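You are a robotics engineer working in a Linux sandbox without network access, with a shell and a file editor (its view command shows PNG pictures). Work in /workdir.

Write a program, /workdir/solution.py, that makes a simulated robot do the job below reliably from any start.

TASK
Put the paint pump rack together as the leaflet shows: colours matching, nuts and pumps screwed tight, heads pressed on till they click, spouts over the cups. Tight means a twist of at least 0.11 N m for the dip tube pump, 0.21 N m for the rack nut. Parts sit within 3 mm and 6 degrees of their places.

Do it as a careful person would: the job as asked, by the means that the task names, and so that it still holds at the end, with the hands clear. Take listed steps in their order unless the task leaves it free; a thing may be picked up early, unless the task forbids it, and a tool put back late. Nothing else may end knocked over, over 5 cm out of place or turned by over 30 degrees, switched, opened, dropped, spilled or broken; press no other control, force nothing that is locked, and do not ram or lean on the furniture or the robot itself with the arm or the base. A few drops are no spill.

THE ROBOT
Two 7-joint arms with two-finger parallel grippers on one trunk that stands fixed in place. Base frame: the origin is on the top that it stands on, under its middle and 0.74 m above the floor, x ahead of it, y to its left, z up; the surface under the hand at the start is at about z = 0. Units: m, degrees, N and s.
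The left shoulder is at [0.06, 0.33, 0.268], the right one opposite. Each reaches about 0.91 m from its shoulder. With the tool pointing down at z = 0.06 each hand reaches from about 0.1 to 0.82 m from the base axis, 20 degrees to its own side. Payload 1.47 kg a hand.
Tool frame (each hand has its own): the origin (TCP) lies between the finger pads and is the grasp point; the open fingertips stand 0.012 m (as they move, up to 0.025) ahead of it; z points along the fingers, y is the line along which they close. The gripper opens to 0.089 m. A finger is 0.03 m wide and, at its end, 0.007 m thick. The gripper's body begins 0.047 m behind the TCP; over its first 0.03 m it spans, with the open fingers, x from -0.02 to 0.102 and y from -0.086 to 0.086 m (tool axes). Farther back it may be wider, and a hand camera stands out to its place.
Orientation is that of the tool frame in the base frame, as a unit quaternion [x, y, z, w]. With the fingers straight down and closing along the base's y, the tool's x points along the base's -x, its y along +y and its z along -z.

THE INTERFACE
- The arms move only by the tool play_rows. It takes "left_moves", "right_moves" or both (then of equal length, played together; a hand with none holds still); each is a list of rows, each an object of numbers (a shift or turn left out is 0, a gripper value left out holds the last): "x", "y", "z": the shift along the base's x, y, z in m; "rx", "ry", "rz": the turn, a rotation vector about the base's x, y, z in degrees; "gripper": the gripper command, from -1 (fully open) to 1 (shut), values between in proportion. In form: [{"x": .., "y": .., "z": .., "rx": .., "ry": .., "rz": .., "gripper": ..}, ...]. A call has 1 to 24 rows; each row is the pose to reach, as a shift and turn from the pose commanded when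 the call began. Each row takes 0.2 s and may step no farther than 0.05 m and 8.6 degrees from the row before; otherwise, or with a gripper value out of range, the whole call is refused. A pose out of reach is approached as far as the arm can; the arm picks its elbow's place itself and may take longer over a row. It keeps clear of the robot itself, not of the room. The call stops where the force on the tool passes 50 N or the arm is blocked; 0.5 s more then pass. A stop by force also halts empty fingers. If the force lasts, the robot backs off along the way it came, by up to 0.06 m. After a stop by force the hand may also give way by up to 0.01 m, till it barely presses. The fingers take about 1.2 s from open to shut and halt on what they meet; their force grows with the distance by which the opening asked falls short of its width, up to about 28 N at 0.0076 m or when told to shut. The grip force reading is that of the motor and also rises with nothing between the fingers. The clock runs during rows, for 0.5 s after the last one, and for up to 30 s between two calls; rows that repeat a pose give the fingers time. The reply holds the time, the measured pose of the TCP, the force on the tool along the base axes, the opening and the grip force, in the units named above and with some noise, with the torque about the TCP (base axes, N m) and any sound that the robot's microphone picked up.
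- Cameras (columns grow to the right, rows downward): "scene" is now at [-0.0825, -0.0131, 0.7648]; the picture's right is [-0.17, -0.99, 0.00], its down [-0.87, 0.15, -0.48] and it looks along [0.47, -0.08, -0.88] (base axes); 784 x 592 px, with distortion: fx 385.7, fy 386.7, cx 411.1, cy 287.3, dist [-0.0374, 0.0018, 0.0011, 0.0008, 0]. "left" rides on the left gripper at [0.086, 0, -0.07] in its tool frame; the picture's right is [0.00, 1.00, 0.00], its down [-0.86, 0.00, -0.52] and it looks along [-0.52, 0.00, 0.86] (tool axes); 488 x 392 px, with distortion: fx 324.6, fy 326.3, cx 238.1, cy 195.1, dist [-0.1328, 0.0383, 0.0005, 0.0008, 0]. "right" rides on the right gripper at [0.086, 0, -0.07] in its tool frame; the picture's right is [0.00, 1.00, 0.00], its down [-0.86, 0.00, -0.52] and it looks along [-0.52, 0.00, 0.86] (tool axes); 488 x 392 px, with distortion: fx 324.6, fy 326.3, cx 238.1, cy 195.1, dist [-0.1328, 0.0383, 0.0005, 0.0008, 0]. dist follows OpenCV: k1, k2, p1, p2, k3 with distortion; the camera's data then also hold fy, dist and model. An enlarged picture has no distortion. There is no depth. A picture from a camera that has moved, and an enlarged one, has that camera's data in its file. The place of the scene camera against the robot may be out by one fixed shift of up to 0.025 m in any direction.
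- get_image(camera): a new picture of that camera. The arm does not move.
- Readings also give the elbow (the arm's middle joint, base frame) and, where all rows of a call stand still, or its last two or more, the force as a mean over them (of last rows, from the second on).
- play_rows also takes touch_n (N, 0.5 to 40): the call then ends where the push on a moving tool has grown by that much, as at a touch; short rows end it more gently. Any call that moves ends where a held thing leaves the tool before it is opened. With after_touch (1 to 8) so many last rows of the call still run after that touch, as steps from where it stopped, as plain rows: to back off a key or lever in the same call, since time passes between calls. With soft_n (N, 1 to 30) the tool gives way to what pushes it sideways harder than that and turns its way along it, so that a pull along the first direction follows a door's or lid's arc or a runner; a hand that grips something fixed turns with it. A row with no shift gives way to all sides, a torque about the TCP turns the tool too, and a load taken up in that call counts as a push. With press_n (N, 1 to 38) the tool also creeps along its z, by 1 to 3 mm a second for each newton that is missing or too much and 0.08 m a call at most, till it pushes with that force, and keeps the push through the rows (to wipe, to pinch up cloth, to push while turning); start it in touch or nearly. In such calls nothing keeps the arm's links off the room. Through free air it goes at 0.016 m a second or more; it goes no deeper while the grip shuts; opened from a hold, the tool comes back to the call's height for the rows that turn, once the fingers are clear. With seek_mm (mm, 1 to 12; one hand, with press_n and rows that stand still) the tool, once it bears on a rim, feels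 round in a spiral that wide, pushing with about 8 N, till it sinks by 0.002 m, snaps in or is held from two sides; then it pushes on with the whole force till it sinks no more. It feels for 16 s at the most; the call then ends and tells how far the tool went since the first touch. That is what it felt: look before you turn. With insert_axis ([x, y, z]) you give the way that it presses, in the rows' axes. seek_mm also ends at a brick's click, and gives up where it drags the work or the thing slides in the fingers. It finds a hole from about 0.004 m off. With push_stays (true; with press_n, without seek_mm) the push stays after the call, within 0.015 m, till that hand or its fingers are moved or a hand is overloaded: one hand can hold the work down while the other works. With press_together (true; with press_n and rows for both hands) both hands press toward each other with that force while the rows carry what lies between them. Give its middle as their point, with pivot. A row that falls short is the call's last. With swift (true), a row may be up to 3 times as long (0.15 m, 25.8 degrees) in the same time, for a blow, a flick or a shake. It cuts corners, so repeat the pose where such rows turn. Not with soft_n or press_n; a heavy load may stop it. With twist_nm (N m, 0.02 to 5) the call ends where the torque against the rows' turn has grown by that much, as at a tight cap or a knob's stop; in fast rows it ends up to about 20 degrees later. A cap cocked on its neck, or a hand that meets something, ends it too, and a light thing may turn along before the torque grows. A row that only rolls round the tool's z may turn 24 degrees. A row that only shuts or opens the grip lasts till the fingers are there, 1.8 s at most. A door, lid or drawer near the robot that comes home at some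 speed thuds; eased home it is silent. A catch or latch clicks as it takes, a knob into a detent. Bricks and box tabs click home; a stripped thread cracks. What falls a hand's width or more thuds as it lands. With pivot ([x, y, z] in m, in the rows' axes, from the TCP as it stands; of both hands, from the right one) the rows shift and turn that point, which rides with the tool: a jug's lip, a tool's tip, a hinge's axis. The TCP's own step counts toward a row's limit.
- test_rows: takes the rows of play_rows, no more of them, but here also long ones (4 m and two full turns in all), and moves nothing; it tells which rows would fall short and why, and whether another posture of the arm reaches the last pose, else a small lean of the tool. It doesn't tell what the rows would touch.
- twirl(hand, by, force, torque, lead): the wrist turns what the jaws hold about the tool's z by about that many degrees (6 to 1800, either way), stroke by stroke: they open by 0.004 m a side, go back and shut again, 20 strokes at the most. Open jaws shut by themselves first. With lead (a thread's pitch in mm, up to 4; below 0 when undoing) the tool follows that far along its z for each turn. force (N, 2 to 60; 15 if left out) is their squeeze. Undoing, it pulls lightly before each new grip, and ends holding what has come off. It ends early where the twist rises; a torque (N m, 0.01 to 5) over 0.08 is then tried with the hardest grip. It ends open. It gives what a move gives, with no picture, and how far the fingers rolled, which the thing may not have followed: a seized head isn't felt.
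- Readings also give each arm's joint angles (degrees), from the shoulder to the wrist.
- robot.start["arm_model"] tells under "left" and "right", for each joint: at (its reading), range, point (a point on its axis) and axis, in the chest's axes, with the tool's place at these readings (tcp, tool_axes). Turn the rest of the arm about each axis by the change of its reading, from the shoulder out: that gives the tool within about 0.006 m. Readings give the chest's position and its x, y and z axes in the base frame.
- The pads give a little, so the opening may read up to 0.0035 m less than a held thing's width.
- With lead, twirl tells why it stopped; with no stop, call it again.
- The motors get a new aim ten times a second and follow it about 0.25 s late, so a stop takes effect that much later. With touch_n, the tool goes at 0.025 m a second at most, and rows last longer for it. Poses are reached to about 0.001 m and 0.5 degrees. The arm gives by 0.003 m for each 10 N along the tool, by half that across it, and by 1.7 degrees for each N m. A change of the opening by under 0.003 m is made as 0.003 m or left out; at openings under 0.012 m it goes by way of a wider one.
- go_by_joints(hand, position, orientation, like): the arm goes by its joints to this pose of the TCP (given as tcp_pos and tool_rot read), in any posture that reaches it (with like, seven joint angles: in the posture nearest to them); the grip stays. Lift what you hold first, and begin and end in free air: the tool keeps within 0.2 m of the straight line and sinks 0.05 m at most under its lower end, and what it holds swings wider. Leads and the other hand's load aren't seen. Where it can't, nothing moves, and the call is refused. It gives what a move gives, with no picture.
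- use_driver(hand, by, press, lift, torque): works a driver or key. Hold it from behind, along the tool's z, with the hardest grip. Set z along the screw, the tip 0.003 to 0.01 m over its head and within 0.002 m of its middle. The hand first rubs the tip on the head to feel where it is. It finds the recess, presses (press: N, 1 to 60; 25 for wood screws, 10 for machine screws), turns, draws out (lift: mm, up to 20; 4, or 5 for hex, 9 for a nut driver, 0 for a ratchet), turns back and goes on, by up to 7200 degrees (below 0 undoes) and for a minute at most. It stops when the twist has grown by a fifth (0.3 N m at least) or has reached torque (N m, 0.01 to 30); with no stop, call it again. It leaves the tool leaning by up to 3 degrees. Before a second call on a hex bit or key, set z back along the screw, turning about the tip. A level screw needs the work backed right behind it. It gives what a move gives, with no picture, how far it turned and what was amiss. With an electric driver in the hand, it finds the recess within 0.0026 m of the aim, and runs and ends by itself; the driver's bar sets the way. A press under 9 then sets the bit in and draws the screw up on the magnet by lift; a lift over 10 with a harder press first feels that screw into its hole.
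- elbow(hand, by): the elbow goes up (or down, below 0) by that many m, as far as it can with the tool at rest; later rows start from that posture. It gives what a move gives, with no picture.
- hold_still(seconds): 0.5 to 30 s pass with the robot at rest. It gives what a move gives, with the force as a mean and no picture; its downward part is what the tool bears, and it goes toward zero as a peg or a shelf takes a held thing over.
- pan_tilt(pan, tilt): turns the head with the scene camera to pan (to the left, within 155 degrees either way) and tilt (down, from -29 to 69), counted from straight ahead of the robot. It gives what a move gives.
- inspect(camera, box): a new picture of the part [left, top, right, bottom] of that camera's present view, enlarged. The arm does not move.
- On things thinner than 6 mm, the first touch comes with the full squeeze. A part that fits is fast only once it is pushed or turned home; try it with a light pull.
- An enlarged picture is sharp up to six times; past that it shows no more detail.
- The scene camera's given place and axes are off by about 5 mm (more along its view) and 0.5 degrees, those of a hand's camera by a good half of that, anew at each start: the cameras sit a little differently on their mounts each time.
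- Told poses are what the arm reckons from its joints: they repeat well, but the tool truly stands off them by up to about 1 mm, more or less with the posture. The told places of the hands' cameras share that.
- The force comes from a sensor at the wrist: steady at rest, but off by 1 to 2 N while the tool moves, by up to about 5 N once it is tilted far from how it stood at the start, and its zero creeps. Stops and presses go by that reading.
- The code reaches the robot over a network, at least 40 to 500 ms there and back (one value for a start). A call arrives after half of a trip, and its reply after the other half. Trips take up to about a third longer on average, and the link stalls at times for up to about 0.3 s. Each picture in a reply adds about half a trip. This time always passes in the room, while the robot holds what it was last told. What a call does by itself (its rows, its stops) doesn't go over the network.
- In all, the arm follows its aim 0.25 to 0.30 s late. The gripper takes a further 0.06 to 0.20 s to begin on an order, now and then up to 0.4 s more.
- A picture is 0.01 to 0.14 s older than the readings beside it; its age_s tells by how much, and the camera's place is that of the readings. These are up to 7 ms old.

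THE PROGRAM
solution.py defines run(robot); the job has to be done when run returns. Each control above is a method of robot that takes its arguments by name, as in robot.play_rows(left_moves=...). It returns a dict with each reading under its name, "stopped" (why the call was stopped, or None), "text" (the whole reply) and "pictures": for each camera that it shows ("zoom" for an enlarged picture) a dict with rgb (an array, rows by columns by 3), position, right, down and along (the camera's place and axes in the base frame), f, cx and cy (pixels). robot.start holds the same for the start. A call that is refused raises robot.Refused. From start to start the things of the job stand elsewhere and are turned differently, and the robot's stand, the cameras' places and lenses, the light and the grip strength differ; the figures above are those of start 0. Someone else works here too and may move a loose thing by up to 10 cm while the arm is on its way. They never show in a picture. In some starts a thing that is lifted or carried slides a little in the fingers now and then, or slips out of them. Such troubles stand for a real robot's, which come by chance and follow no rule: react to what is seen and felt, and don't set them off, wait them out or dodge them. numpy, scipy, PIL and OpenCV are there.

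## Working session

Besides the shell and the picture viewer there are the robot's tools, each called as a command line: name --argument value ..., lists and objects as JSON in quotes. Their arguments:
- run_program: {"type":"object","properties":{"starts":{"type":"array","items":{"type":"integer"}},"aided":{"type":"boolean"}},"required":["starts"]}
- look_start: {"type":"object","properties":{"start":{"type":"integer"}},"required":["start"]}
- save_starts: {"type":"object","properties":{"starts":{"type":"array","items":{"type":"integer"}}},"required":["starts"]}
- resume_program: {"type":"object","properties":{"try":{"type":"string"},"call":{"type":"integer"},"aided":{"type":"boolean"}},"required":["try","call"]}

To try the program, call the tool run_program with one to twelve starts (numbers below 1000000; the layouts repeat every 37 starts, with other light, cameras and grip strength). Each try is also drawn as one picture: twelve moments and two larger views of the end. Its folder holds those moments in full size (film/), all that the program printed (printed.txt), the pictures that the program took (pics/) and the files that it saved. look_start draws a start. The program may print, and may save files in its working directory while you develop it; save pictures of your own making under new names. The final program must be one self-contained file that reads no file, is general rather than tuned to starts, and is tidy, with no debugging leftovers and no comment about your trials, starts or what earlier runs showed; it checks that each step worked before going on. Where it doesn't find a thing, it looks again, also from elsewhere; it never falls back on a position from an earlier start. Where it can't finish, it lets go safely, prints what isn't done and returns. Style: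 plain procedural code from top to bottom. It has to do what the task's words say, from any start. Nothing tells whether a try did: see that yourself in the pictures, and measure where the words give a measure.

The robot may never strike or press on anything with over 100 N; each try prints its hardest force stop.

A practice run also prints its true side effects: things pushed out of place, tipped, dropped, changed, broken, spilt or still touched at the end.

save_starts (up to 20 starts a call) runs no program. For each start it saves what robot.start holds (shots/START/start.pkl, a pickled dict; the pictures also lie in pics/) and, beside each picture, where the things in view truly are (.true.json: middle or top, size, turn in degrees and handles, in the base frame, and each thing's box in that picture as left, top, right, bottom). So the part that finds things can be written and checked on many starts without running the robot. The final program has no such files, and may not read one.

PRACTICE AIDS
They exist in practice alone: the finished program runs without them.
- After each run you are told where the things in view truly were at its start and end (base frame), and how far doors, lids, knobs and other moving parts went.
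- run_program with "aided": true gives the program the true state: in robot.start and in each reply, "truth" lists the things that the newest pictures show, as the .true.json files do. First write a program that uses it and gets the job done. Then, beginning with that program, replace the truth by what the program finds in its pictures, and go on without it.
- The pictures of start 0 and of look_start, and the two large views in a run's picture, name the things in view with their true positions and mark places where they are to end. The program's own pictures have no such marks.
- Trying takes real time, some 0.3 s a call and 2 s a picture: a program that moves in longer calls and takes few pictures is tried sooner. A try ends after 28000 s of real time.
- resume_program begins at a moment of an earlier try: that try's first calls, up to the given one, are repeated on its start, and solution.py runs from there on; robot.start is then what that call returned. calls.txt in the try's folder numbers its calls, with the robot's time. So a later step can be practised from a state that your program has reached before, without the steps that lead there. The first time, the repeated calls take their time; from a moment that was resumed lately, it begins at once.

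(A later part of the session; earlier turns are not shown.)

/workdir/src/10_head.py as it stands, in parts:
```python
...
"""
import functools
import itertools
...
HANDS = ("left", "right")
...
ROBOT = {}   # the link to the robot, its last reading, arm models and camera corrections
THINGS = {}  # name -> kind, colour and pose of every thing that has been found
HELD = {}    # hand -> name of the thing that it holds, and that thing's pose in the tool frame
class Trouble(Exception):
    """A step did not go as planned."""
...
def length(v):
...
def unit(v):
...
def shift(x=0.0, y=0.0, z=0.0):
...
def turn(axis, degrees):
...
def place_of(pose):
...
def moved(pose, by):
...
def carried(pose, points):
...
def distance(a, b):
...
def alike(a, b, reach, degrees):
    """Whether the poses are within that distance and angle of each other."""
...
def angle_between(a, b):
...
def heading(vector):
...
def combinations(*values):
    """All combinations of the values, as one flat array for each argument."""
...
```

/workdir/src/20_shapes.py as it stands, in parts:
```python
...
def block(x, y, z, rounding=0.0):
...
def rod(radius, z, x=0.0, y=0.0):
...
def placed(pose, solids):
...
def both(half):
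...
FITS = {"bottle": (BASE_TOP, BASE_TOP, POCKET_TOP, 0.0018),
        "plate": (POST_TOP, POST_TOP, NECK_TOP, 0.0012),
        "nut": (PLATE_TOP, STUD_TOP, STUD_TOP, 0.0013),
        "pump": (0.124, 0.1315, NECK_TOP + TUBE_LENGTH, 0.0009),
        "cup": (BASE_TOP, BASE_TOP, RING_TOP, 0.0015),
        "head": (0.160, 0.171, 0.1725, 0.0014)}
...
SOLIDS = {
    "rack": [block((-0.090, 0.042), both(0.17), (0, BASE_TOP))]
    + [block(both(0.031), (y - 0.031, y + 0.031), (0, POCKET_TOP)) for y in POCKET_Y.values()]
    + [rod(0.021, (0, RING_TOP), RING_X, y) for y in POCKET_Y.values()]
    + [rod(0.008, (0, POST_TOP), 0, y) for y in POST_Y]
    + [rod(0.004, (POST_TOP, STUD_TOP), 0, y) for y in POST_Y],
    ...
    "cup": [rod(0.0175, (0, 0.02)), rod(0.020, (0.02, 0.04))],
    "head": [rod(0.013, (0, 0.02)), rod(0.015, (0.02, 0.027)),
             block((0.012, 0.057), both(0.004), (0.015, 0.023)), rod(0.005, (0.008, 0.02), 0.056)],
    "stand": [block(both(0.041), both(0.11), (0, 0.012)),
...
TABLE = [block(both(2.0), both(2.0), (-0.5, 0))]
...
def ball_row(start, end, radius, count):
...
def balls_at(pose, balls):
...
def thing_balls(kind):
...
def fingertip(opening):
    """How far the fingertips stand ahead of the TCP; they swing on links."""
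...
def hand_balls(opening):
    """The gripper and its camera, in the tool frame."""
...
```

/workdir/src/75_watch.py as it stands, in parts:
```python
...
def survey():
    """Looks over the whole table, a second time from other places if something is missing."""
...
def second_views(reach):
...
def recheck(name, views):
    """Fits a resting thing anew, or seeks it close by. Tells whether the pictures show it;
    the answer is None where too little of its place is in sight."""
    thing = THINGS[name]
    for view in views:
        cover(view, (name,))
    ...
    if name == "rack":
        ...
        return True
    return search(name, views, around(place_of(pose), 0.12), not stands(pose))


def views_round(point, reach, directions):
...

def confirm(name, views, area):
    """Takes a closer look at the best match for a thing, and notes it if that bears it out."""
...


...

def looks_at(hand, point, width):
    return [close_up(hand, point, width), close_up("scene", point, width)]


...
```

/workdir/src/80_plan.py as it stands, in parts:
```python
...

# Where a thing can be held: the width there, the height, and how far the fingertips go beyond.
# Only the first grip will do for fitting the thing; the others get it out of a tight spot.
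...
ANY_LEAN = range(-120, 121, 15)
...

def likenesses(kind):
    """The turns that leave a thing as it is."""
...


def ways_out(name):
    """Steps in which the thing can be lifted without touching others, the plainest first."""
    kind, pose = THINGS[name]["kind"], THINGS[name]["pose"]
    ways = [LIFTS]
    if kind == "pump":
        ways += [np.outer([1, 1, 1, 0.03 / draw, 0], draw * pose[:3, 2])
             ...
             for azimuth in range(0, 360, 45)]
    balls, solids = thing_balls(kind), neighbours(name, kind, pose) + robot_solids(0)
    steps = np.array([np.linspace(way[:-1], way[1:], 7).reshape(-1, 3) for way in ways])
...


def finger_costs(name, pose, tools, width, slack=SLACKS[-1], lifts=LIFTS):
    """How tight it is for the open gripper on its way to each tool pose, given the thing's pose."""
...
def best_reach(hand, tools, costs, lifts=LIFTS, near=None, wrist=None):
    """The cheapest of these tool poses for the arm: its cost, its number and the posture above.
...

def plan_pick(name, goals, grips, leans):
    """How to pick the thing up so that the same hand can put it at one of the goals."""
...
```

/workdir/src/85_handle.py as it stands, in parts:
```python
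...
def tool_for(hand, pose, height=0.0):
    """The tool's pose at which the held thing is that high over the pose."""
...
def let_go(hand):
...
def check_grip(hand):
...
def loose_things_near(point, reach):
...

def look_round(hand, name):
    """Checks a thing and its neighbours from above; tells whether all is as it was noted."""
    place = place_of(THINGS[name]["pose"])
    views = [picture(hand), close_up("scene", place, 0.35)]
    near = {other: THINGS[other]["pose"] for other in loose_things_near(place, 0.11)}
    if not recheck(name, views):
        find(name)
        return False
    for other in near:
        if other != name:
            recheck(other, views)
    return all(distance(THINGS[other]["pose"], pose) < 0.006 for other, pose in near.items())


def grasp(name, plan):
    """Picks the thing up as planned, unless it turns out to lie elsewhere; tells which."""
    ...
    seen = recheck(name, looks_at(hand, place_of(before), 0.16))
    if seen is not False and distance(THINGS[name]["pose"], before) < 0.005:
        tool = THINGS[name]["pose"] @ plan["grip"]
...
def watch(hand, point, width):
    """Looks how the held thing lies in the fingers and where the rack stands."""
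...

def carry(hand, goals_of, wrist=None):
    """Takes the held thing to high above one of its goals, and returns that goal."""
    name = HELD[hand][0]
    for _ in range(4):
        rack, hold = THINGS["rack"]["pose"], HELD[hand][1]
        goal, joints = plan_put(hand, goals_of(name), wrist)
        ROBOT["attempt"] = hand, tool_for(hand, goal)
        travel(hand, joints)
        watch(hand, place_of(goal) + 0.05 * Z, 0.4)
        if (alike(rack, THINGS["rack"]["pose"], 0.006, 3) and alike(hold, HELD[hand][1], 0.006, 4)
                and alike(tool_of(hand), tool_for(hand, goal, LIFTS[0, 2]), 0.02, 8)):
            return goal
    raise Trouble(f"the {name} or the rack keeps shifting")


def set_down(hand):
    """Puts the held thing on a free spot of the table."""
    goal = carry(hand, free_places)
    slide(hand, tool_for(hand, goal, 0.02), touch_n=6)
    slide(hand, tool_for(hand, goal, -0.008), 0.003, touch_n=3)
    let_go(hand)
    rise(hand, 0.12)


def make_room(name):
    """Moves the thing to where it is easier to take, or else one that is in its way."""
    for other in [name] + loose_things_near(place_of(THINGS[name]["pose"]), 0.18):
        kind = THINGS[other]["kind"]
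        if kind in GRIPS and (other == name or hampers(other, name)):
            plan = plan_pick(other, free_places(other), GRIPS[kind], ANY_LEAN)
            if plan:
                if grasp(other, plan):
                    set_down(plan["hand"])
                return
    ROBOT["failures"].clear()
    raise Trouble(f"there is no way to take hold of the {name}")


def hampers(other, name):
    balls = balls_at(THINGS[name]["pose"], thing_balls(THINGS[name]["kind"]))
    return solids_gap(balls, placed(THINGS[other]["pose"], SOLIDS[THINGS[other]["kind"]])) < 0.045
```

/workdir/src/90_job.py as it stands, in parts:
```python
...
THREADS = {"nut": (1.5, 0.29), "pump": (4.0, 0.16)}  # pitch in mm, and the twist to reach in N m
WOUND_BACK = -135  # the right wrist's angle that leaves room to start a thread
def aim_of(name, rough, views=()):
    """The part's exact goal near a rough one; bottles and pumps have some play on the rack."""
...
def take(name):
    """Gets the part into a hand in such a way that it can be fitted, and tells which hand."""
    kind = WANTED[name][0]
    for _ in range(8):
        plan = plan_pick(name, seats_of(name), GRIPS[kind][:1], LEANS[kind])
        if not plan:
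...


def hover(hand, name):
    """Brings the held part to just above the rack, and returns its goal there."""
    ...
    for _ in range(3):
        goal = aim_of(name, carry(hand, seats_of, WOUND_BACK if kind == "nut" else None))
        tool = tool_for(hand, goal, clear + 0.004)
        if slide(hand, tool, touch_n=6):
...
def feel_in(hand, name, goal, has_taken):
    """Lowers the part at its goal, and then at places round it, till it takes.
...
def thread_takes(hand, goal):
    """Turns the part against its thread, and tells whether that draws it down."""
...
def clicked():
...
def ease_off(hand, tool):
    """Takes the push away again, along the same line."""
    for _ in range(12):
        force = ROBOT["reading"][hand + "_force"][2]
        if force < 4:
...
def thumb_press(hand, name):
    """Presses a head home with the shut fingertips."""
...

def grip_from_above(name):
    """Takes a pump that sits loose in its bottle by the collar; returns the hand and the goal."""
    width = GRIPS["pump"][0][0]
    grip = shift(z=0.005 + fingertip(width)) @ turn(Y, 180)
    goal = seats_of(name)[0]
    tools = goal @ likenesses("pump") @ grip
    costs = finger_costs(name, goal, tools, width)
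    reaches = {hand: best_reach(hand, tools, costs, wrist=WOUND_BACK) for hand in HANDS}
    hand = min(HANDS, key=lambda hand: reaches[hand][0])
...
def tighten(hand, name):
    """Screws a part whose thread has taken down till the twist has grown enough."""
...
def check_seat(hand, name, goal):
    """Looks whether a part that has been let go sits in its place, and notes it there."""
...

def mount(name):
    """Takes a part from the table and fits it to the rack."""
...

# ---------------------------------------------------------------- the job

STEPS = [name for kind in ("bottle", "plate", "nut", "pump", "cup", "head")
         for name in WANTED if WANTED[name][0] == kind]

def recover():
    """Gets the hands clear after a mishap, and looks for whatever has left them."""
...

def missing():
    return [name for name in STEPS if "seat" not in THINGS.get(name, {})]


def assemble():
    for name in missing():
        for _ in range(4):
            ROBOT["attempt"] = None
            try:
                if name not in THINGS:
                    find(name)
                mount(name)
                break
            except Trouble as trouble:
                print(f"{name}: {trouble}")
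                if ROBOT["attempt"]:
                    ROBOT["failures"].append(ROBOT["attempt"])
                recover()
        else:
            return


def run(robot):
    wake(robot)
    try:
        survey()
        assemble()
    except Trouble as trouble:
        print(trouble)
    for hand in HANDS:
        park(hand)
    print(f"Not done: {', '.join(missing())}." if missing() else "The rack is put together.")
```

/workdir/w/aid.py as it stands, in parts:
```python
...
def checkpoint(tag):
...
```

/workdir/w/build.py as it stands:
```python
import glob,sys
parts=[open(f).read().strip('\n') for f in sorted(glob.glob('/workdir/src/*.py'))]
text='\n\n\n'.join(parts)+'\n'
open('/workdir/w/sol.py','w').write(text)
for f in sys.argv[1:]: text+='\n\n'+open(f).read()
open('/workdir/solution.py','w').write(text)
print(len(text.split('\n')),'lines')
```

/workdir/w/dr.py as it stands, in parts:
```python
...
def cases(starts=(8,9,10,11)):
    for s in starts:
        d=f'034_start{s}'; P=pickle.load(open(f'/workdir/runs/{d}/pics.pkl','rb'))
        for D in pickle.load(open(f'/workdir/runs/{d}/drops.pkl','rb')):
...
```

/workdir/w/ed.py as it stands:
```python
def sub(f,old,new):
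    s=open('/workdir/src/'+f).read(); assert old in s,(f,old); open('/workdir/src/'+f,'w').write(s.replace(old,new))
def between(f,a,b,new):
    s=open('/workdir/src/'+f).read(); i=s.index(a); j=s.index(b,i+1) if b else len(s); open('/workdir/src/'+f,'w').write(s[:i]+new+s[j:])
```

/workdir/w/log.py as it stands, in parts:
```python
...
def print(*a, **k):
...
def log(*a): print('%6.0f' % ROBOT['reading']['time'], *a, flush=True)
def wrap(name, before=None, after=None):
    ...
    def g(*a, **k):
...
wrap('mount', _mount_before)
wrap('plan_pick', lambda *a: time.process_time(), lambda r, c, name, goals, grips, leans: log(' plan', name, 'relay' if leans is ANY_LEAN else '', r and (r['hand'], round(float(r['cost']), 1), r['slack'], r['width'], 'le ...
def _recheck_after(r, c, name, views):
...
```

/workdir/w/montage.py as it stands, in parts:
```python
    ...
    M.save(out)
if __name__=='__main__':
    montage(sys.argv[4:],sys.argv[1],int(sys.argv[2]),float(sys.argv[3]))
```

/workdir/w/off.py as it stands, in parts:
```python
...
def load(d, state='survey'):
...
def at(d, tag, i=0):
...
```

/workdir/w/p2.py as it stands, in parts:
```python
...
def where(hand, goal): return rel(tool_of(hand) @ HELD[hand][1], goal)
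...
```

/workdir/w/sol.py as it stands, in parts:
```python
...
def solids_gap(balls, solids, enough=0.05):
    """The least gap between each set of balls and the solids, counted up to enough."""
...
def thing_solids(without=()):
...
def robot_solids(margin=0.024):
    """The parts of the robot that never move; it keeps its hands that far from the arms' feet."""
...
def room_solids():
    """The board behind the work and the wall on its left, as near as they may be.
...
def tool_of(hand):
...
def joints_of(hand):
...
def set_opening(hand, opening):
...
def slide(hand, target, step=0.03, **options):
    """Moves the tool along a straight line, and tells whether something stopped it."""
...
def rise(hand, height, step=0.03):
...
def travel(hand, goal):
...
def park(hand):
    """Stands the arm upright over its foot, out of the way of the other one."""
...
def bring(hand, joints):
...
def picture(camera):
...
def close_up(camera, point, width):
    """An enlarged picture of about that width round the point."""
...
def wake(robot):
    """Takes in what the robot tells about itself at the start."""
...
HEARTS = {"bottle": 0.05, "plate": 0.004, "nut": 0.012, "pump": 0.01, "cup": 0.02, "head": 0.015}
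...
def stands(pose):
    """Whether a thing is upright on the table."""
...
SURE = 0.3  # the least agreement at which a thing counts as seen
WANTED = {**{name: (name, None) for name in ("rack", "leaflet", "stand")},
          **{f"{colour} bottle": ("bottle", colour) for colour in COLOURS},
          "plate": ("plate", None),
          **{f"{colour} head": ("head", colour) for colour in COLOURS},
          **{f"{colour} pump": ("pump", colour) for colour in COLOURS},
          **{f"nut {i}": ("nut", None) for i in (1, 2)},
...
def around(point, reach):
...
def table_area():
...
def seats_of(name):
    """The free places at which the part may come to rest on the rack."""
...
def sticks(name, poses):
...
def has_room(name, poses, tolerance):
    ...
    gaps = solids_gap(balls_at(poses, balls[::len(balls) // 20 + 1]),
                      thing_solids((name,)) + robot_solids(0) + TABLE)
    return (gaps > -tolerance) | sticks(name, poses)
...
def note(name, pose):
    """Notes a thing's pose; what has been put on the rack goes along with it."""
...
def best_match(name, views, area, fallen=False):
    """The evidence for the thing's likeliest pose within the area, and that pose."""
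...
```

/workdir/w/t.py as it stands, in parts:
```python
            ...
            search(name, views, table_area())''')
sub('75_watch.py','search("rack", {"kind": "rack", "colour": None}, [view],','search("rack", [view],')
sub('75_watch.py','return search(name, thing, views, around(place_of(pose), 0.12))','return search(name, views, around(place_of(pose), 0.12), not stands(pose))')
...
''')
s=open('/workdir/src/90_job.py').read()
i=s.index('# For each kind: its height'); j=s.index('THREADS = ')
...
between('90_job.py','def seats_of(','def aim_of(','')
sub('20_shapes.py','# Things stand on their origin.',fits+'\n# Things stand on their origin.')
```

```bash
cd /workdir/w; cat > e1.py <<'EOF'
from ed import *
sub('20_shapes.py','''    "head": [rod(0.013, (0, 0.02)), rod(0.015, (0.02, 0.027)),
             block((0.012, 0.057), both(0.004), (0.015, 0.023)), rod(0.005, (0.008, 0.02), 0.056)],''',
'''    "head": [rod(0.013, (0, 0.02)), rod(0.015, (0.02, 0.027)), rod(0.005, (0.008, 0.02), 0.056)]
    + placed(shift(z=0.019) @ turn(Y, 90), [rod(0.004, (0.012, 0.057))]),''')
between('80_plan.py','# Where a thing can be held','def likenesses','''# Where a thing can be held: the width there, the places (with y along the line of closing), and
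# how far the fingertips go beyond. Only the first grip will do for fitting the thing; the others
# get it upright or out of a tight spot.
GRIPS = {
    "bottle": [(0.052, shift(z=[0.082]), (0.014, 0.008)), (0.052, shift(z=[0.05, 0.02]), (0.008,)),
               (0.026, shift(z=[0.112]), (0.008,))],
    "plate": [(0.047, shift(0, np.linspace(-0.06, 0.06, 7), 0.004) @ turn(Z, 90), (0.0025,))],
    "nut": [(0.030, shift(z=[0.013]), (0.009, 0.004, 0.0)),
            (0.020, shift(z=[0.01]) @ turn(X, 90), (0.002,))],
    "pump": [(0.038, shift(z=[0.011]), (0.008, 0.004)), (0.016, shift(z=[-0.018]), (0.008, 0.004)),
             (0.009, shift(z=[0.045]), (0.006,)), (0.0054, shift(z=[-0.048, -0.07]), (0.004,))],
    "cup": [(0.038, shift(z=[0.034]), (0.011, 0.005)), (0.038, shift(z=[0.02]), (0.008,)),
            (0.040, shift(z=[0.02]) @ turn(X, 90), (0.006,))],
    "head": [(0.029, shift(z=0.018) @ turn(Z, (0, 180, 35, -35, 145, -145)), (0.012, 0.006, 0.001)),
             (0.008, shift(0.034, 0, 0.019) @ turn(X, range(0, 360, 15)), (0.004,)),
             (0.026, shift(z=0.005) @ turn(Z, (90, 270)), (0.003,)),
             (0.027, shift(z=0.0135) @ turn(X, (90, 270)), (0.004,))]}
# The tool's lean at which a part can be fitted; below 0 the hand's camera hangs lower.
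LEANS = {"bottle": range(-24, 25, 12), "plate": range(-24, 25, 12), "nut": [0],
         "pump": range(-75, 1, 15), "cup": range(-36, 37, 12), "head": [0]}
SLACKS = (0.014, 0.007)  # how much wider than a thing the fingers open
LIFTS = np.outer([0.14, 0.09, 0.055, 0.03, 0], Z)


def grips_of(kind, fitting):
    """For each grip: its width, the tool's poses in the thing's frame, and what they cost."""
    for width, places, reaches in GRIPS[kind][:1] if fitting else GRIPS[kind]:
        place, lean, reach, aside = combinations(
            range(len(places)), LEANS[kind] if fitting else range(-180, 180, 15), reaches,
            0 if fitting else (0, 0.011, -0.011))
        place = places[place]
        holds = place @ turn(Y, 180 + lean) @ shift(aside, 0, reach - fingertip(width))
        yield width, likenesses(kind) @ holds[:, None], (
            np.abs(lean) / 30 * fitting + (reaches[0] - reach + np.abs(aside)) * 150
            + np.abs(place[:, 1, 3]) * 30 + np.abs(place[:, 0, 0] * place[:, 0, 1]) * 1.3)


''')
sub('80_plan.py','''    ways = [LIFTS]
''','''    if sticks(name, pose):
        return [np.outer(LIFTS[:, 2], pose[:3, 2])]
    ways = [LIFTS]
''')
sub('80_plan.py','neighbours(name, kind, pose) + robot_solids(0)','thing_solids((name,)) + robot_solids(0)')
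between('80_plan.py','def plan_pick',None,'''def plan_pick(name, goals, fitting):
    """How to pick the thing up so that the same hand can put it at one of the goals, or None."""
    pose, ways = THINGS[name]["pose"], ways_out(name)
    for width, holds, likings in grips_of(THINGS[name]["kind"], fitting):
        puts = np.full((len(holds), len(goals), holds.shape[1]), np.nan)
        for lifts, slack in itertools.product(ways, SLACKS):
            picks = finger_costs(name, pose, pose @ holds, width, slack, lifts)
            new = np.isfinite(picks.min(1)) & np.isnan(puts[:, 0, 0])
            for i, goal in enumerate(goals):
                puts[new, i] = finger_costs(name, goal, goal @ holds[new], width)
            least, best = likings + picks.min(1) + puts.min((1, 2)), {"cost": np.inf}
            for i, hand in itertools.product(np.argsort(least)[:30], HANDS):
                if not least[i] < best["cost"] - 1:
                    break
                cost, j, joints = best_reach(hand, pose @ holds[i], picks[i] + likings[i], lifts)
                if cost < best["cost"]:
                    tools = (goals[:, None] @ holds[i]).reshape(-1, 4, 4)
                    cost += best_reach(hand, tools, puts[i].ravel(), near=joints)[0]
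                if cost < best["cost"]:
                    best = {"cost": cost, "hand": hand, "joints": joints, "lifts": lifts,
                            "grip": holds[i, j], "width": width, "slack": slack}
            if np.isfinite(best["cost"]):
                return best
    return None


def plan_put(hand, goals, wrist=None):
    """Where the held thing is to go, of the goals and their likenesses, and the posture above;
    None if it cannot be put there as it is held."""
    name, hold = HELD[hand]
    poses = goals[:, None] @ likenesses(THINGS[name]["kind"])
    tools = poses @ np.linalg.inv(hold)
    costs = [finger_costs(name, goal, own, THINGS[name]["width"]) for goal, own in zip(goals, tools)]
    cost, best, joints = best_reach(hand, tools.reshape(-1, 4, 4), np.ravel(costs),
                                    near=joints_of(hand), wrist=wrist)
    return (poses.reshape(-1, 4, 4)[best], joints) if np.isfinite(cost) else None


def on_table(kind, pose):
    """The pose moved straight up or down till the part touches the table."""
    balls = balls_at(pose, thing_balls(kind))
    return moved(pose, -(balls[:, 2] - balls[:, 3]).min() * Z)


def free_places(name, stance):
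    """Poses in that stance on the bare table, near the rack but clear of all else."""
    kind, middle = THINGS[name]["kind"], place_of(THINGS["rack"]["pose"])[1]
    yaws = range(90, 271, 45) if kind in ("pump", "plate") else range(0, 360, 45)
    if kind in ("bottle", "nut", "cup") and stance[2, 2] > 0.999:
        yaws = range(0, 90, 15)
    x, y = combinations(np.arange(0.18, 0.55, 0.025), middle + np.arange(-0.45, 0.46, 0.025))
    places = []
    for yaw in yaws:
        poses = shift(x, y) @ turn(Z, yaw) @ on_table(kind, moved(stance, -place_of(stance)))
        gaps = solids_gap(balls_at(poses, thing_balls(kind)), thing_solids() + robot_solids(), 0.07)
        costs = np.hypot(x - 0.35, y - 0.7 * middle) * 4 - gaps * 60
        for _ in range(2):
            best = costs.argmin()
            places += [poses[best]] * int(gaps[best] > 0.015)
            costs[distance(poses, poses[best]) < 0.1] = np.inf
    return np.reshape(places, (-1, 4, 4))


def resting_places(name):
    """Sets of places at which to set a part down: as it is needed, else on its side, else as it
    lies. For grips in which the fingers reach below it, each set comes again a little higher."""
    kind = THINGS[name]["kind"]
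    stances = [turn(Y, 90 * (kind == "pump"))]
    stances += [*turn(X, {"head": [90, -90], "pump": [], "plate": []}.get(kind, [90]))]
    for stance in stances + [THINGS[name]["pose"]] * (kind != "plate"):
        places = free_places(name, stance)
        if len(places):
            yield from (places, moved(places, 0.018 * Z))


def plan_drag(name):
    """How a corner of the shut fingertips can drag the thing to where it has more room:
    the hand, its posture above, the tool's pose on the thing, and the way; or None."""
    kind, pose = THINGS[name]["kind"], THINGS[name]["pose"]
    solids = thing_solids((name,)) + robot_solids() + room_solids()
    balls = balls_at(pose, thing_balls(kind))
    spots = carried(pose, place_of(shift(0, [0] + [0.085, -0.085] * (kind == "plate"), HEARTS[kind])))
    spots[:, 2] = (balls[:, 2] + balls[:, 3]).max()
    far, azimuth = combinations((0.04, 0.08, 0.14, 0.22, 0.3), range(0, 360, 15))
    ways = place_of(turn(Z, heading(pose[:3, 0]) + azimuth) @ shift(far))
    steps = np.linspace(0 * ways, ways, 16, axis=1)
    gaps = solids_gap(balls_at(shift(*steps.T).swapaxes(0, 1), balls), solids)
    room = solids_gap(ball_row(spots[0] + ways, spots[0] + ways + 0.12 * Z, 0, 7), solids, 0.09)
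    costs = np.where(gaps.min(1) > min(gaps[0, 0], 0.006) - 0.002, 8 * far - 60 * room, np.inf)
    spot, yaw, aside, lean = combinations(range(len(spots)), range(0, 360, 15), (0, 15, -15),
                                          (25, -25, 45, -45))
    tools = (shift(*spots[spot].T) @ turn(Z, yaw) @ turn(X, aside) @ turn(Y, 180 + lean)
             @ shift(0.015 * np.sign(lean), 0, -fingertip(0)))
    for way in ways[[i for i in np.argsort(costs)[:16] if np.isfinite(costs[i])]]:
        path = np.r_[LIFTS, np.linspace(0 * way, way, 9)[1:], [way + LIFTS[1]]]
        clear = np.min([solids_gap(balls_at(moved(tools, step), hand_balls(0)), solids + TABLE, 0.02)
                        for step in path], 0)
        tight = np.where(clear > 0.002, 4 * (1 - clear / 0.02) ** 2 + np.abs(aside) / 15, np.inf)
        tight += 10 * length(spots[spot] - spots[0]) - 15 * (spots[spot] - spots[0]) @ unit(way)
        plans = [(*best_reach(hand, tools, tight, path), hand) for hand in HANDS]
        cost, best, joints, hand = min(plans, key=lambda plan: plan[0])
        if np.isfinite(cost):
            return hand, joints, tools[best], way
    return None
''')

between('85_handle.py','def look_round','def grasp','''def look_round(hand, name):
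    """Checks a thing and its neighbours from above; tells whether all is as it was noted."""
    place = place_of(THINGS[name]["pose"])
    views = [picture(hand), close_up("scene", place, 0.35)]
    near = {other: THINGS[other]["pose"] for other in loose_things_near(place, 0.11)}
    if not recheck(name, views):
        find(name)
        return False
    for other in near:
        if other != name:
            recheck(other, views)
    return all(alike(THINGS[other]["pose"], pose, 0.006, 15) for other, pose in near.items())


''')
sub('85_handle.py','seen is not False and distance(THINGS[name]["pose"], before) < 0.005','seen is not False and alike(THINGS[name]["pose"], before, 0.005, 15)')
between('85_handle.py','def carry',None,'''def carry(hand, goals_of, wrist=None):
    """Takes the held thing to high above a goal, and returns that goal. The goals come in sets,
    of which the first that is within reach counts."""
    name = HELD[hand][0]
    for _ in range(4):
        rack, hold = THINGS["rack"]["pose"], HELD[hand][1]
        plan = next(filter(None, (plan_put(hand, goals, wrist) for goals in goals_of(name))), None)
        if not plan:
            raise Trouble(f"the {name} cannot be put there as it is held")
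        goal, joints = plan
        ROBOT["attempt"] = hand, tool_for(hand, goal)
        travel(hand, joints)
        watch(hand, place_of(goal) + 0.05 * Z, 0.4)
        if (alike(rack, THINGS["rack"]["pose"], 0.006, 3) and alike(hold, HELD[hand][1], 0.006, 4)
                and alike(tool_of(hand), tool_for(hand, goal, LIFTS[0, 2]), 0.02, 8)):
            return goal
    raise Trouble(f"the {name} or the rack keeps shifting")


def set_down(hand):
    """Puts the held thing on a free spot of the table."""
    name = HELD[hand][0]
    goal = carry(hand, resting_places)
    slide(hand, tool_for(hand, goal, 0.02), touch_n=6)
    goal = on_table(THINGS[name]["kind"], goal)
    slide(hand, tool_for(hand, goal, -0.008), 0.003, touch_n=3)
    check_grip(hand)
    let_go(hand)
    note(name, goal)
    rise(hand, 0.12)


def relay(name):
    """Moves a loose part to a free spot and stands it up if it can; tells whether it saw a way."""
    plan = next(filter(None, (plan_pick(name, goals, False) for goals in resting_places(name))), None)
    if plan and grasp(name, plan):
        set_down(plan["hand"])
    return bool(plan)


def drag(name):
    """Drags a part out of a spot that is too tight for a grip; tells whether it saw a way."""
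    plan = plan_drag(name)
    if plan:
        hand, joints, tool, way = plan
        ROBOT["attempt"] = hand, tool
        bring(hand, joints)
        if look_round(hand, name):
            set_opening(hand, 0)
            slide(hand, moved(tool, 0.012 * Z), touch_n=4)
            slide(hand, moved(tool, -0.03 * Z), 0.002, touch_n=3)
            before = tool_of(hand)
            slide(hand, moved(before, way), touch_n=10)
            note(name, moved(THINGS[name]["pose"], place_of(tool_of(hand)) - place_of(before)))
            rise(hand, LIFTS[0, 2])
            look_round(hand, name)
    return bool(plan)


def hampers(other, name):
    balls = balls_at(THINGS[name]["pose"], thing_balls(THINGS[name]["kind"]))
    return solids_gap(balls, placed(THINGS[other]["pose"], SOLIDS[THINGS[other]["kind"]])) < 0.045


def make_room(name):
    """Moves the part to where it is easier to take, or else one that is in its way."""
    others = [other for other in loose_things_near(place_of(THINGS[name]["pose"]), 0.18)
              if other != name and THINGS[other]["kind"] in GRIPS and hampers(other, name)]
    done = any(map(relay, [name] + others)) or drag(name)
    ROBOT["failures"].clear()
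    if not done:
        raise Trouble(f"there is no way to take hold of the {name}")
''')

between('75_watch.py','def confirm','def looks_at','''def closer_look(name, views, area):
    """Looks closely at the best match for a thing; returns the evidence then, and its pose."""
    score, pose = best_match(name, views, area, True)
    if score < 0.7 * SURE:
        return score, pose
    heart = place_of(pose @ shift(z=HEARTS.get(WANTED[name][0], 0.03)))
    large = name in ("rack", "plate")
    close = views_round(heart, 0.34 if large else 0.24, ((60, 30), (180, 30), (300, 30)))
    views += close
    return best_match(name, close, around(heart, 0.1 if large else 0.04), True)


def places_to_look(last):
    """More and more pictures, each lot with its area: round the place where a thing last was,
    all over the table, and into the nooks of the rack and the stand."""
    if last:
        place = place_of(last["pose"]) * (1, 1, 0) + 0.02 * Z
        yield views_round(place, 0.36, ((0, 0), (0, 35), (120, 35), (240, 35))), around(place, 0.22)
    yield second_views(0.38), table_area()
    for host in {"rack", "stand"} & set(THINGS):
        place = place_of(THINGS[host]["pose"]) + 0.02 * Z
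        yield views_round(place, 0.33, [(a, 55) for a in range(0, 360, 45)]), around(place, 0.25)


def find(name):
    """Looks for a thing till it is seen well, and returns the pictures taken on the way."""
    views, best = [], (0, None)
    for more, area in places_to_look(THINGS[name] if name == "rack" else THINGS.pop(name, None)):
        views += more
        best = max(best, closer_look(name, views, area), key=lambda match: match[0])
        if best[0] > 1.5 * SURE:
            break
    if best[0] < SURE:
        raise Trouble(f"the {name} is nowhere to be seen")
    note(name, best[1])
    return views


''')
sub('75_watch.py','around(place_of(pose), 0.12), not stands(pose))','around(place_of(pose), 0.12), True)')

sub('90_job.py','''    for _ in range(8):
        plan = plan_pick(name, seats_of(name), GRIPS[kind][:1], LEANS[kind])''','''    for _ in range(12):
        plan = plan_pick(name, seats_of(name), True)''')
sub('90_job.py','''and tells which hand."""
    kind = WANTED[name][0]
''','''and tells which hand."""
''')
sub('90_job.py','''        goal = aim_of(name, carry(hand, seats_of, WOUND_BACK if kind == "nut" else None))
''','''        goal = carry(hand, lambda name: [seats_of(name)], WOUND_BACK if kind == "nut" else None)
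        goal = aim_of(name, goal)
''')
between('90_job.py','def grip_from_above','    costs = finger_costs','''def grip_from_above(name):
    """Takes hold of a part that has been put on the rack; returns the hand and the goal."""
    kind = WANTED[name][0]
    width = THINGS[name]["width"] = GRIPS[kind][0][0]
    grip = shift(z=0.005 + fingertip(width)) @ turn(Y, 180)
    goal = aim_of(name, THINGS[name]["pose"])
    tools = goal @ likenesses(kind) @ grip
''')
between('90_job.py','def mount','# ---------------------------------------------------------------- the job','''def put_on(name):
    """Takes a part to the rack and lets it go once it has taken; returns the hand and the goal."""
    kind = WANTED[name][0]
    hand = take(name)
    goal = hover(hand, name)
    ROBOT["sounds"] = ""
    feel_in(hand, name, goal, {"nut": thread_takes, "head": stem_enters}.get(kind, is_down))
    if kind == "pump":
        let_go(hand)
        rise(hand, 0.12)
        hand, goal = grip_from_above(name)
        slide(hand, tool_for(hand, goal, -0.005), 0.003, touch_n=3)
        if not any(thread_takes(hand, goal) for _ in range(3)):
            raise Trouble(f"the thread of the {name} does not take")
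    THINGS[name]["caught"] = kind in ("nut", "pump", "head")
    return hand, goal


def mount(name):
    """Fits a part to the rack. One that has caught there in an earlier attempt stays on."""
    kind = WANTED[name][0]
    hand, goal = grip_from_above(name) if THINGS[name].get("caught") else put_on(name)
    let_go(hand)
    if kind in THREADS:
        tighten(hand, name)
    if kind == "head" and not clicked():
        thumb_press(hand, name)
    rise(hand, 0.1)
    check_seat(hand, name, goal)


''')
between('90_job.py','def recover',None,'''def missing():
    return [name for name in STEPS if "seat" not in THINGS.get(name, {})]


def dropped(hand):
    return hand in HELD and not holds(hand, THINGS[HELD[hand][0]]["width"])


def take_stock(views):
    """Checks what a falling part may have hit: the loose things, and the cups in their rings."""
    recheck("rack", views)
    for name, thing in list(THINGS.items()):
        if thing["kind"] in GRIPS and ("seat" not in thing or thing["kind"] == "cup"):
            before = thing["pose"]
            if recheck(name, views) is False or not alike(thing["pose"], before, 0.008, 20):
                thing.pop("seat", None)


def recover():
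    """Gets the hands clear after a mishap, and looks for whatever has left them."""
    for hand in HANDS:
        name = HELD[hand][0] if hand in HELD else None
        lost = dropped(hand)
        if lost or name and THINGS[name].get("caught"):
            let_go(hand)
        if place_of(tool_of(hand))[2] < 0.28:
            rise(hand, 0.12, 0.01)
        if hand in HELD:
            set_down(hand)
        if lost:
            take_stock(find(name))


def assemble():
    """Fits the parts in the leaflet's order, with several attempts at each."""
    mishaps, tidy = [], True
    while missing() and mishaps.count(missing()[0]) < 6:
        name, ROBOT["attempt"] = missing()[0], None
        try:
            if not tidy:
                recover()
            elif name not in THINGS:
                find(name)
            else:
                mount(name)
            tidy = True
        except (Trouble, ROBOT["link"].Refused) as trouble:
            print(f"{name}: {trouble}")
            mishaps, tidy = mishaps + [name], False
            if ROBOT["attempt"] and not any(map(dropped, HANDS)):
                ROBOT["failures"].append(ROBOT["attempt"])


def stow(hand):
    """Leaves the hand empty and out of the way, whatever has gone before."""
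    if hand in HELD and not dropped(hand):
        try:
            set_down(hand)
        except (Trouble, ROBOT["link"].Refused):
            slide(hand, moved(tool_of(hand), -place_of(tool_of(hand))[2] * Z), touch_n=4)
    if hand in HELD:
        let_go(hand)
    if place_of(tool_of(hand))[2] < 0.22:
        rise(hand, 0.1)
    with contextlib.suppress(Trouble):
        park(hand)


def run(robot):
    wake(robot)
    try:
        survey()
        assemble()
    except (Trouble, robot.Refused) as trouble:
        print(trouble)
    for hand in HANDS:
        stow(hand)
    print(f"Not done: {', '.join(missing())}." if missing() else "The rack is put together.")
''')
sub('10_head.py','import functools','import contextlib\nimport functools')
EOF
python3 e1.py; cd ..; python3 - <<'EOF'
s=open('w/log.py').read()
s=s.replace("lambda r, c, name, goals, grips, leans: log(' plan', name, 'relay' if leans is ANY_LEAN else ''","lambda r, c, name, goals, fitting: log(' plan', name, '' if fitting else 'relay z %.3f tilt %.0f' % (goals[0][2, 3], angle_between(goals[0][:3, 2], Z))")
s+='''
wrap('plan_drag', None, lambda r, c, name: log(' drag', name, r and (r[0], r[3].round(3))))
wrap('best_match', None, lambda r, c, name, views, area, fallen=False: fallen and log('   match', name, len(views), '%.2f' % r[0], r[1] is not None and (place_of(r[1]).round(3).tolist(), round(float(angle_between(r[1][:3, 2], Z))))))
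wrap('recover', lambda: checkpoint('recover'))
'''
open('w/log.py','w').write(s)
EOF
python3 w/build.py w/aid.py w/log.py; grep -n "ANY_LEAN\|neighbours(\|robot_balls\|confirm(" src/* w/log.py w/drops.py; ls runs/031_start1 runs/031_start21 runs/031_start3
```

```text
2346 lines
runs/031_start1:
calls.txt
film
film.png
log.txt
pics
pics.pkl
printed.txt
solution.py
state_blue_bottle_140.pkl
state_end_301.pkl
state_plate_175.pkl
state_red_bottle_74.pkl
state_survey_74.pkl
state_yellow_bottle_109.pkl

runs/031_start21:
calls.txt
film
film.png
log.txt
pics
pics.pkl
printed.txt
solution.py
state_blue_bottle_146.pkl
state_end_220.pkl
state_plate_177.pkl
state_plate_206.pkl
state_plate_218.pkl
state_red_bottle_77.pkl
state_survey_77.pkl
state_yellow_bottle_115.pkl

runs/031_start3:
calls.txt
film
film.png
log.txt
pics
pics.pkl
printed.txt
solution.py
state_end_207.pkl
state_red_bottle_72.pkl
state_survey_72.pkl
state_yellow_bottle_100.pkl
```

```bash
cd /workdir/w; python3 - <<'EOF'
from ed import *
sub('90_job.py','''        name = HELD[hand][0] if hand in HELD else None
        lost = dropped(hand)
        if lost or name and THINGS[name].get("caught"):
            let_go(hand)''','''        lost = dropped(hand) and HELD[hand][0]
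        if lost:
            let_go(hand)''')
sub('90_job.py','take_stock(find(name))','take_stock(find(lost))')
EOF
python3 build.py aid.py log.py; cat > t3.py <<'EOF'
from off import *
import time
out={}
for f in ('fallen_8.pkl','fallen_9.pkl'): out.update(pickle.load(open(f,'rb')))
def chain(name):
    steps=[]
    for _ in range(5):
        t=time.process_time()
        p=plan_pick(name,seats_of(name),True)
        if p: return steps+['FIT %.1f (%.0fs)'%(p['cost'],time.process_time()-t)]
        for goals in resting_places(name):
            p=plan_pick(name,goals,False)
            if p: break
        if p:
            steps.append('relay w%.0f c%.1f tilt%.0f->%.0f z%.0f (%.0fs)'%(p['width']*1e3,p['cost'],angle_between((THINGS[name]['pose']@p['grip'])[:3,2],-Z),angle_between(goals[0][:3,2],Z),1e3*(goals[0][2,3]-on_table(THINGS[name]['kind'],goals[0])[2,3]),time.process_time()-t))
            THINGS[name]['pose']=on_table(THINGS[name]['kind'],goals[0]); continue
        p=plan_drag(name)
        if not p: return steps+['STUCK (%.0fs)'%(time.process_time()-t)]
        steps.append('drag %s (%.0fs)'%(p[3].round(2),time.process_time()-t)); THINGS[name]['pose']=moved(THINGS[name]['pose'],p[3])
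    return steps+['LOOP']
if __name__=='__main__':
  for (s,name),pose in out.items():
    if s not in eval(sys.argv[1]): continue
    at(f'034_start{s}','drop_'+name.replace(' ','_'))
    for (s2,n2),p2 in out.items():
        if s2==s and n2 in THINGS and STEPS.index(n2)<STEPS.index(name): THINGS[n2]['pose']=p2
    # pretend that earlier parts are on the rack
    for n2 in STEPS[:STEPS.index(name)]:
        if 'seat' not in THINGS.get(n2,{}):
            THINGS.pop(n2,None); g=seats_of(n2)[0]; g[2,3]=FITS[WANTED[n2][0]][0]; note(n2,g); THINGS[n2]['seat']=np.linalg.inv(THINGS['rack']['pose'])@g
    note(name,pose)
    print(s,name,(place_of(np.linalg.inv(THINGS['rack']['pose'])@pose)).round(3),'tilt %.0f'%angle_between(pose[:3,2],Z),' | '.join(chain(name)),flush=True)
EOF
(timeout 560 python3 t3.py "(8,10)" > o1.txt 2>&1 &) ; timeout 560 python3 t3.py "(9,11)" > o2.txt 2>&1; sleep 5; cat o1.txt o2.txt
```

```text
2345 lines
8 yellow bottle [0.133 0.152 0.034] tilt 91 relay w52 c8.1 tilt45->0 z0 (2s) | FIT 0.8 (0s)
8 blue bottle [0.053 0.414 0.026] tilt 91 relay w52 c1.8 tilt16->0 z0 (3s) | FIT 0.8 (0s)
8 nut 1 [0.208 0.302 0.   ] tilt 0 FIT 0.8 (0s)
8 red pump [0.001 0.086 0.137] tilt 20 FIT 2.6 (2s)
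8 yellow pump [-0.201 -0.46   0.018] tilt 90 relay w38 c0.9 tilt15->90 z0 (6s) | FIT 6.1 (2s)
8 blue pump [0.089 0.066 0.019] tilt 90 relay w38 c3.4 tilt31->90 z0 (3s) | FIT 5.8 (2s)
8 cup 1 [-0.052  0.01   0.044] tilt 101 relay w40 c4.6 tilt21->90 z0 (73s) | FIT 7.1 (1s)
8 cup 2 [-0.192 -0.003  0.015] tilt 84 relay w38 c2.8 tilt25->0 z0 (19s) | FIT 2.9 (3s)
8 cup 3 [-0.058 -0.084  0.018] tilt 1 FIT 2.9 (1s)
8 red head [ 0.135 -0.386  0.013] tilt 86 relay w8 c1.1 tilt7->90 z0 (19s) | relay w8 c10.4 tilt45->0 z0 (4s) | FIT 2.3 (1s)
8 blue head [ 0.126 -0.078  0.028] tilt 144 relay w26 c11.3 tilt72->90 z0 (16s) | relay w8 c10.4 tilt45->0 z0 (4s) | FIT 2.1 (1s)
10 nut 2 [-0.189  0.038 -0.   ] tilt 0 FIT 0.7 (0s)
10 red pump [0.    0.086 0.132] tilt 1 FIT 2.1 (1s)
10 cup 3 [-0.058  0.004  0.022] tilt 19 relay w38 c7.7 tilt32->0 z0 (5s) | FIT 2.9 (2s)
10 red head [-0.016  0.24   0.026] tilt 180 relay w26 c5.9 tilt45->90 z0 (21s) | relay w8 c10.3 tilt45->0 z0 (4s) | FIT 2.0 (1s)
10 yellow head [-0.078  0.052  0.031] tilt 87 relay w8 c13.4 tilt38->0 z0 (3s) | FIT 2.9 (2s)
9 plate [-0.172 -0.051  0.   ] tilt 0 FIT 2.6 (0s)
9 nut 1 [-0.046  0.113  0.029] tilt 88 relay w30 c9.7 tilt73->0 z0 (2s) | FIT 1.1 (0s)
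9 nut 2 [0.001 0.15  0.129] tilt 2 FIT 3.3 (0s)
9 red pump [0.001 0.086 0.132] tilt 3 FIT 2.3 (1s)
9 yellow pump [-0.099 -0.497  0.018] tilt 90 relay w38 c4.6 tilt4->90 z0 (1s) | FIT 5.7 (2s)
9 blue pump [ 0.001 -0.086  0.133] tilt 6 FIT 2.3 (2s)
9 cup 1 [-0.048  0.016  0.042] tilt 97 relay w40 c4.6 tilt14->90 z0 (79s) | FIT 4.6 (1s)
9 cup 2 [-0.06  -0.065  0.033] tilt 84 drag [-0.14  0.02  0.  ] (120s) | FIT 3.9 (2s)
9 red head [-0.188  0.029  0.013] tilt 78 relay w8 c13.2 tilt34->0 z0 (3s) | FIT 2.4 (2s)
9 yellow head [-0.092 -0.172  0.013] tilt 85 relay w8 c1.3 tilt7->90 z0 (12s) | relay w8 c10.6 tilt45->0 z0 (4s) | FIT 2.2 (1s)
9 blue head [-0.021 -0.2    0.029] tilt 155 drag [-0.14 -0.01  0.  ] (33s) | relay w8 c12.1 tilt40->90 z0 (24s) | relay w8 c10.6 tilt45->0 z0 (4s) | FIT 2.2 (2s)
11 nut 1 [-0.063  0.269  0.   ] tilt 0 FIT 1.3 (0s)
11 nut 2 [0.255 0.344 0.   ] tilt 0 FIT 1.3 (0s)
11 red pump [0.082 0.056 0.018] tilt 80 relay w16 c6.8 tilt23->90 z0 (6s) | FIT 5.6 (2s)
11 yellow pump [0.001 0.    0.133] tilt 5 FIT 2.1 (1s)
11 blue pump [-0.121 -0.062  0.021] tilt 91 FIT 6.8 (1s)
11 cup 1 [-0.017  0.526  0.017] tilt 84 FIT 4.5 (1s)
11 cup 2 [-0.015  0.245  0.041] tilt 179 relay w38 c4.6 tilt60->90 z0 (30s) | relay w38 c3.2 tilt15->0 z0 (12s) | FIT 2.9 (2s)
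11 cup 3 [-0.21   0.256  0.   ] tilt 0 FIT 3.0 (1s)
11 red head [-0.008 -0.142  0.032] tilt 85 STUCK (45s)
11 yellow head [-0.062 -0.079  0.023] tilt 20 relay w8 c10.0 tilt13->0 z0 (3s) | FIT 2.3 (1s)
11 blue head [ 0.084 -0.067  0.028] tilt 180 relay w8 c3.9 tilt0->180 z0 (31s) | relay w26 c5.3 tilt45->90 z0 (21s) | relay w8 c0.3 tilt0->90 z0 (16s) | relay w8 c0.3 tilt0->90 z0 (15s) | relay w8 c0.3 tilt0->90 z0 (16s) | LOOP
```

```bash
cd /workdir/w; cat > t4.py <<'EOF'
from t3 import *
s,name=11,'blue head'
at(f'034_start{s}','drop_'+name.replace(' ','_'))
for n in list(THINGS):
    if n not in ('rack','leaflet','stand'): THINGS.pop(n)
note(name,out[s,name])
for sign in (90,-90):
  for pose in free_places(name,turn(X,sign))[::2]:
    note(name,pose); r=[]
    for goals in list(resting_places(name))[:2]:
        t=time.process_time();p=plan_pick(name,goals,False)
        r.append(p and '%s w%.0f c%.1f way%s (%.0fs)'%(p['hand'],p['width']*1e3,p['cost'],p['lifts'][3].round(2),time.process_time()-t))
    print(sign,place_of(pose).round(2),round(heading(pose[:3,0])),r,flush=True)
EOF
timeout 560 python3 t4.py
```

```text
90 [0.36 0.19 0.01] 0 ['left w8 c15.6 way[0.   0.   0.03] (4s)', 'left w8 c15.5 way[0.   0.   0.03] (4s)']
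90 [0.18 0.11 0.01] 45 ['right w8 c12.2 way[0.   0.   0.03] (5s)', 'right w8 c12.2 way[0.   0.   0.03] (5s)']
90 [ 0.18 -0.06  0.01] 90 ['right w8 c14.7 way[0.   0.   0.03] (4s)', 'right w8 c14.7 way[0.   0.   0.03] (4s)']
90 [ 0.18 -0.06  0.01] 135 ['right w8 c10.3 way[0.   0.   0.03] (4s)', 'right w8 c10.2 way[0.   0.   0.03] (4s)']
90 [ 0.18 -0.06  0.01] 180 ['right w8 c10.8 way[0.   0.   0.03] (3s)', 'right w8 c10.7 way[0.   0.   0.03] (4s)']
90 [ 0.2  -0.06  0.01] -135 ['right w8 c11.4 way[0.   0.   0.03] (4s)', 'right w8 c11.4 way[0.   0.   0.03] (4s)']
90 [ 0.2  -0.06  0.01] -90 ['left w8 c12.1 way[0.   0.   0.03] (4s)', 'left w8 c12.1 way[0.   0.   0.03] (4s)']
90 [ 0.18 -0.06  0.01] -45 ['left w8 c12.6 way[0.   0.   0.03] (5s)', 'left w8 c12.6 way[0.   0.   0.03] (5s)']
-90 [0.36 0.16 0.01] 0 ['left w8 c10.2 way[0.   0.   0.03] (4s)', 'left w8 c10.2 way[0.   0.   0.03] (4s)']
-90 [0.18 0.04 0.01] 45 ['right w8 c11.7 way[0.   0.   0.03] (4s)', 'right w8 c11.7 way[0.   0.   0.03] (4s)']
-90 [0.2  0.04 0.01] 90 [None, None]
-90 [0.2  0.06 0.01] 135 ['left w8 c11.6 way[0.   0.   0.03] (4s)', 'left w8 c11.3 way[0.   0.   0.03] (4s)']
-90 [0.18 0.06 0.01] 180 ['left w8 c10.7 way[0.   0.   0.03] (4s)', 'left w8 c10.6 way[0.   0.   0.03] (4s)']
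-90 [0.18 0.09 0.01] -135 ['left w8 c10.4 way[0.   0.   0.03] (3s)', 'right w8 c10.3 way[0.   0.   0.03] (4s)']
-90 [0.18 0.09 0.01] -90 ['right w8 c12.9 way[0.   0.   0.03] (4s)', 'right w8 c12.9 way[0.   0.   0.03] (4s)']
-90 [0.43 0.16 0.01] -45 ['left w8 c10.6 way[0.   0.   0.03] (4s)', 'left w8 c10.4 way[0.   0.   0.03] (4s)']
```

```bash
cd /workdir/w; python3 - <<'EOF'
from ed import *
sub('80_plan.py','''    places = []
    for yaw in yaws:
        poses''','''    places = []
    for yaw in [yaw for yaw in yaws if not alike(turn(Z, yaw) @ stance, THINGS[name]["pose"], 9, 25)]:
        poses''')
sub('80_plan.py','(25, -25, 45, -45))','(25, -25, 45, -45, 65, -65))')
EOF
python3 build.py aid.py log.py; cd ../runs; sed -n 222,236p 031_start1/calls.txt | cut -c1-200; tail -12 031_start1/log.txt | cut -c1-200;  sed -n 214,222p 031_start21/calls.txt | cut -c1-200; tail -12 031_start21/log.txt | cut -c1-200; sed -n 118,128p 031_start3/calls.txt | cut -c1-200; cat ../w/dev.py | head -30
```

```text
2345 lines
222 367.4 s play_rows
223 368.7 s play_rows
224 370.2 s play_rows
225 371.9 s go_by_joints
226 372.0 s get_image
227 372.3 s inspect
228 373.9 s play_rows
229 375.2 s play_rows
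230 378.3 s play_rows
231 381.1 s go_by_joints
232 383.7 s go_by_joints
233 386.3 s go_by_joints
234 388.8 s go_by_joints
235 389.0 s get_image
236 392.4 s go_by_joints
   286  plan blue pump relay ('left', 3.7, 0.014, 0.038, 'lean', 75, 'way', [0.0, 0.0, 0.03]) cpu 1.3
   304   recheck red pump True ([2.0, -0.6, -1.4], [-0.1, 0.7, 0.1])
   323   set_down blue pump
   326   hold 0.62 ([2.8, 0.0, 1.0], [-0.1, 0.0, -0.0]) w 0.0381
   338  plan plate  ('right', 2.6, 0.014, 0.047, 'lean', 0, 'way', [0.0, 0.0, 0.03]) cpu 0.6
   372   hold 0.39 ([0.5, 0.0, 0.4], [0.2, -0.2, -0.2]) w 0.0468
   374   ! play_rows stopped in row 1 (right hand): the held thing left the tool; the commanded pose is now the measured one
plate: the plate has slipped in the fingers
   378   find plate
the plate is nowhere to be seen
Not done: plate, nut 1, nut 2, red pump, yellow pump, blue pump, cup 1, cup 2, cup 3, red head, yellow head, blue head.
CP end 301 t 502.5 real 464
214 380.4 s inspect
215 382.1 s play_rows
216 383.6 s play_rows
217 385.5 s play_rows
218 389.6 s play_rows
219 394.1 s go_by_joints
220 396.6 s go_by_joints
CP plate 218 t 389.6 real 406
   390  plan plate  None cpu 0.1
   390  plan plate relay None cpu 0.1
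   390  plan plate relay None cpu 0.1
plate: there is no way to take hold of the plate
CP plate 218 t 389.6 real 407
   390  plan plate  None cpu 0.1
   390  plan plate relay None cpu 0.1
   390  plan plate relay None cpu 0.1
plate: there is no way to take hold of the plate
Not done: plate, nut 1, nut 2, red pump, yellow pump, blue pump, cup 1, cup 2, cup 3, red head, yellow head, blue head.
CP end 220 t 396.6 real 411
118 213.1 s play_rows
119 214.2 s play_rows
120 215.3 s play_rows
121 216.6 s play_rows
122 218.1 s play_rows
123 220.0 s go_by_joints
124 221.3 s play_rows
125 224.4 s play_rows
126 226.6 s go_by_joints
127 228.7 s go_by_joints
128 230.6 s go_by_joints
import numpy as np, pickle, time, json, cv2
from scipy.spatial.transform import Rotation as Rot
A=np.array
S={}
def init(robot):
    S['robot']=robot; S['r']=robot.start; S['n']=0; S['pics']=[]
    S['model']=robot.start.get('arm_model') or pickle.load(open('/workdir/shots/0/start.pkl','rb'))['arm_model']
def call(name,**kw):
    r=getattr(S['robot'],name)(**kw)
    if 'left_tcp_pos' in r: S['r']=r
    return r
def extra(r):
    skip=('time','left_tcp','left_tool','left_force','left_torque','left_width','left_gripper','left_joint','left_elbow','left_mean','chest','head pan','left joints allow','truth')
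    skip=skip+tuple(s.replace('left','right') for s in skip)
    return ' | '.join(l for l in r['text'].split('\n') if not l.startswith(skip))
def show(tag,h,r=None):
    r=r or S['r']
    print(tag,'t',r['time'],'p',r[h+'_tcp_pos'],'F',r[h+'_force'],'T',r[h+'_torque'],'w',r[h+'_width'],'g',r[h+'_gripper_force'],'stop:',extra(r).replace('; the commanded pose now lies on the row\'s line, as far along as the tool got',''))
def pose(h):
    r=S['r']; return A(r[h+'_tcp_pos']),Rot.from_quat(r[h+'_tool_rot']).as_matrix()
def rz(d): return Rot.from_euler('z',d,degrees=True).as_matrix()
def ry(d): return Rot.from_euler('y',d,degrees=True).as_matrix()
def rx(d): return Rot.from_euler('x',d,degrees=True).as_matrix()
def down(yaw=0,lean=0): return rz(yaw)@ry(180+lean)
def fk(h,q):
    m=S['model'][h]; R=np.eye(3); t=A([0,0,0.268]); P=[];X=[]
    for i in range(7):
        p=A(m['point'][i]);a=A(m['axis'][i]);a=a/np.linalg.norm(a)
        P.append(R@p+t);X.append(R@a)
        Q=Rot.from_rotvec(a*np.radians(q[i]-m['at'][i])).as_matrix()
```

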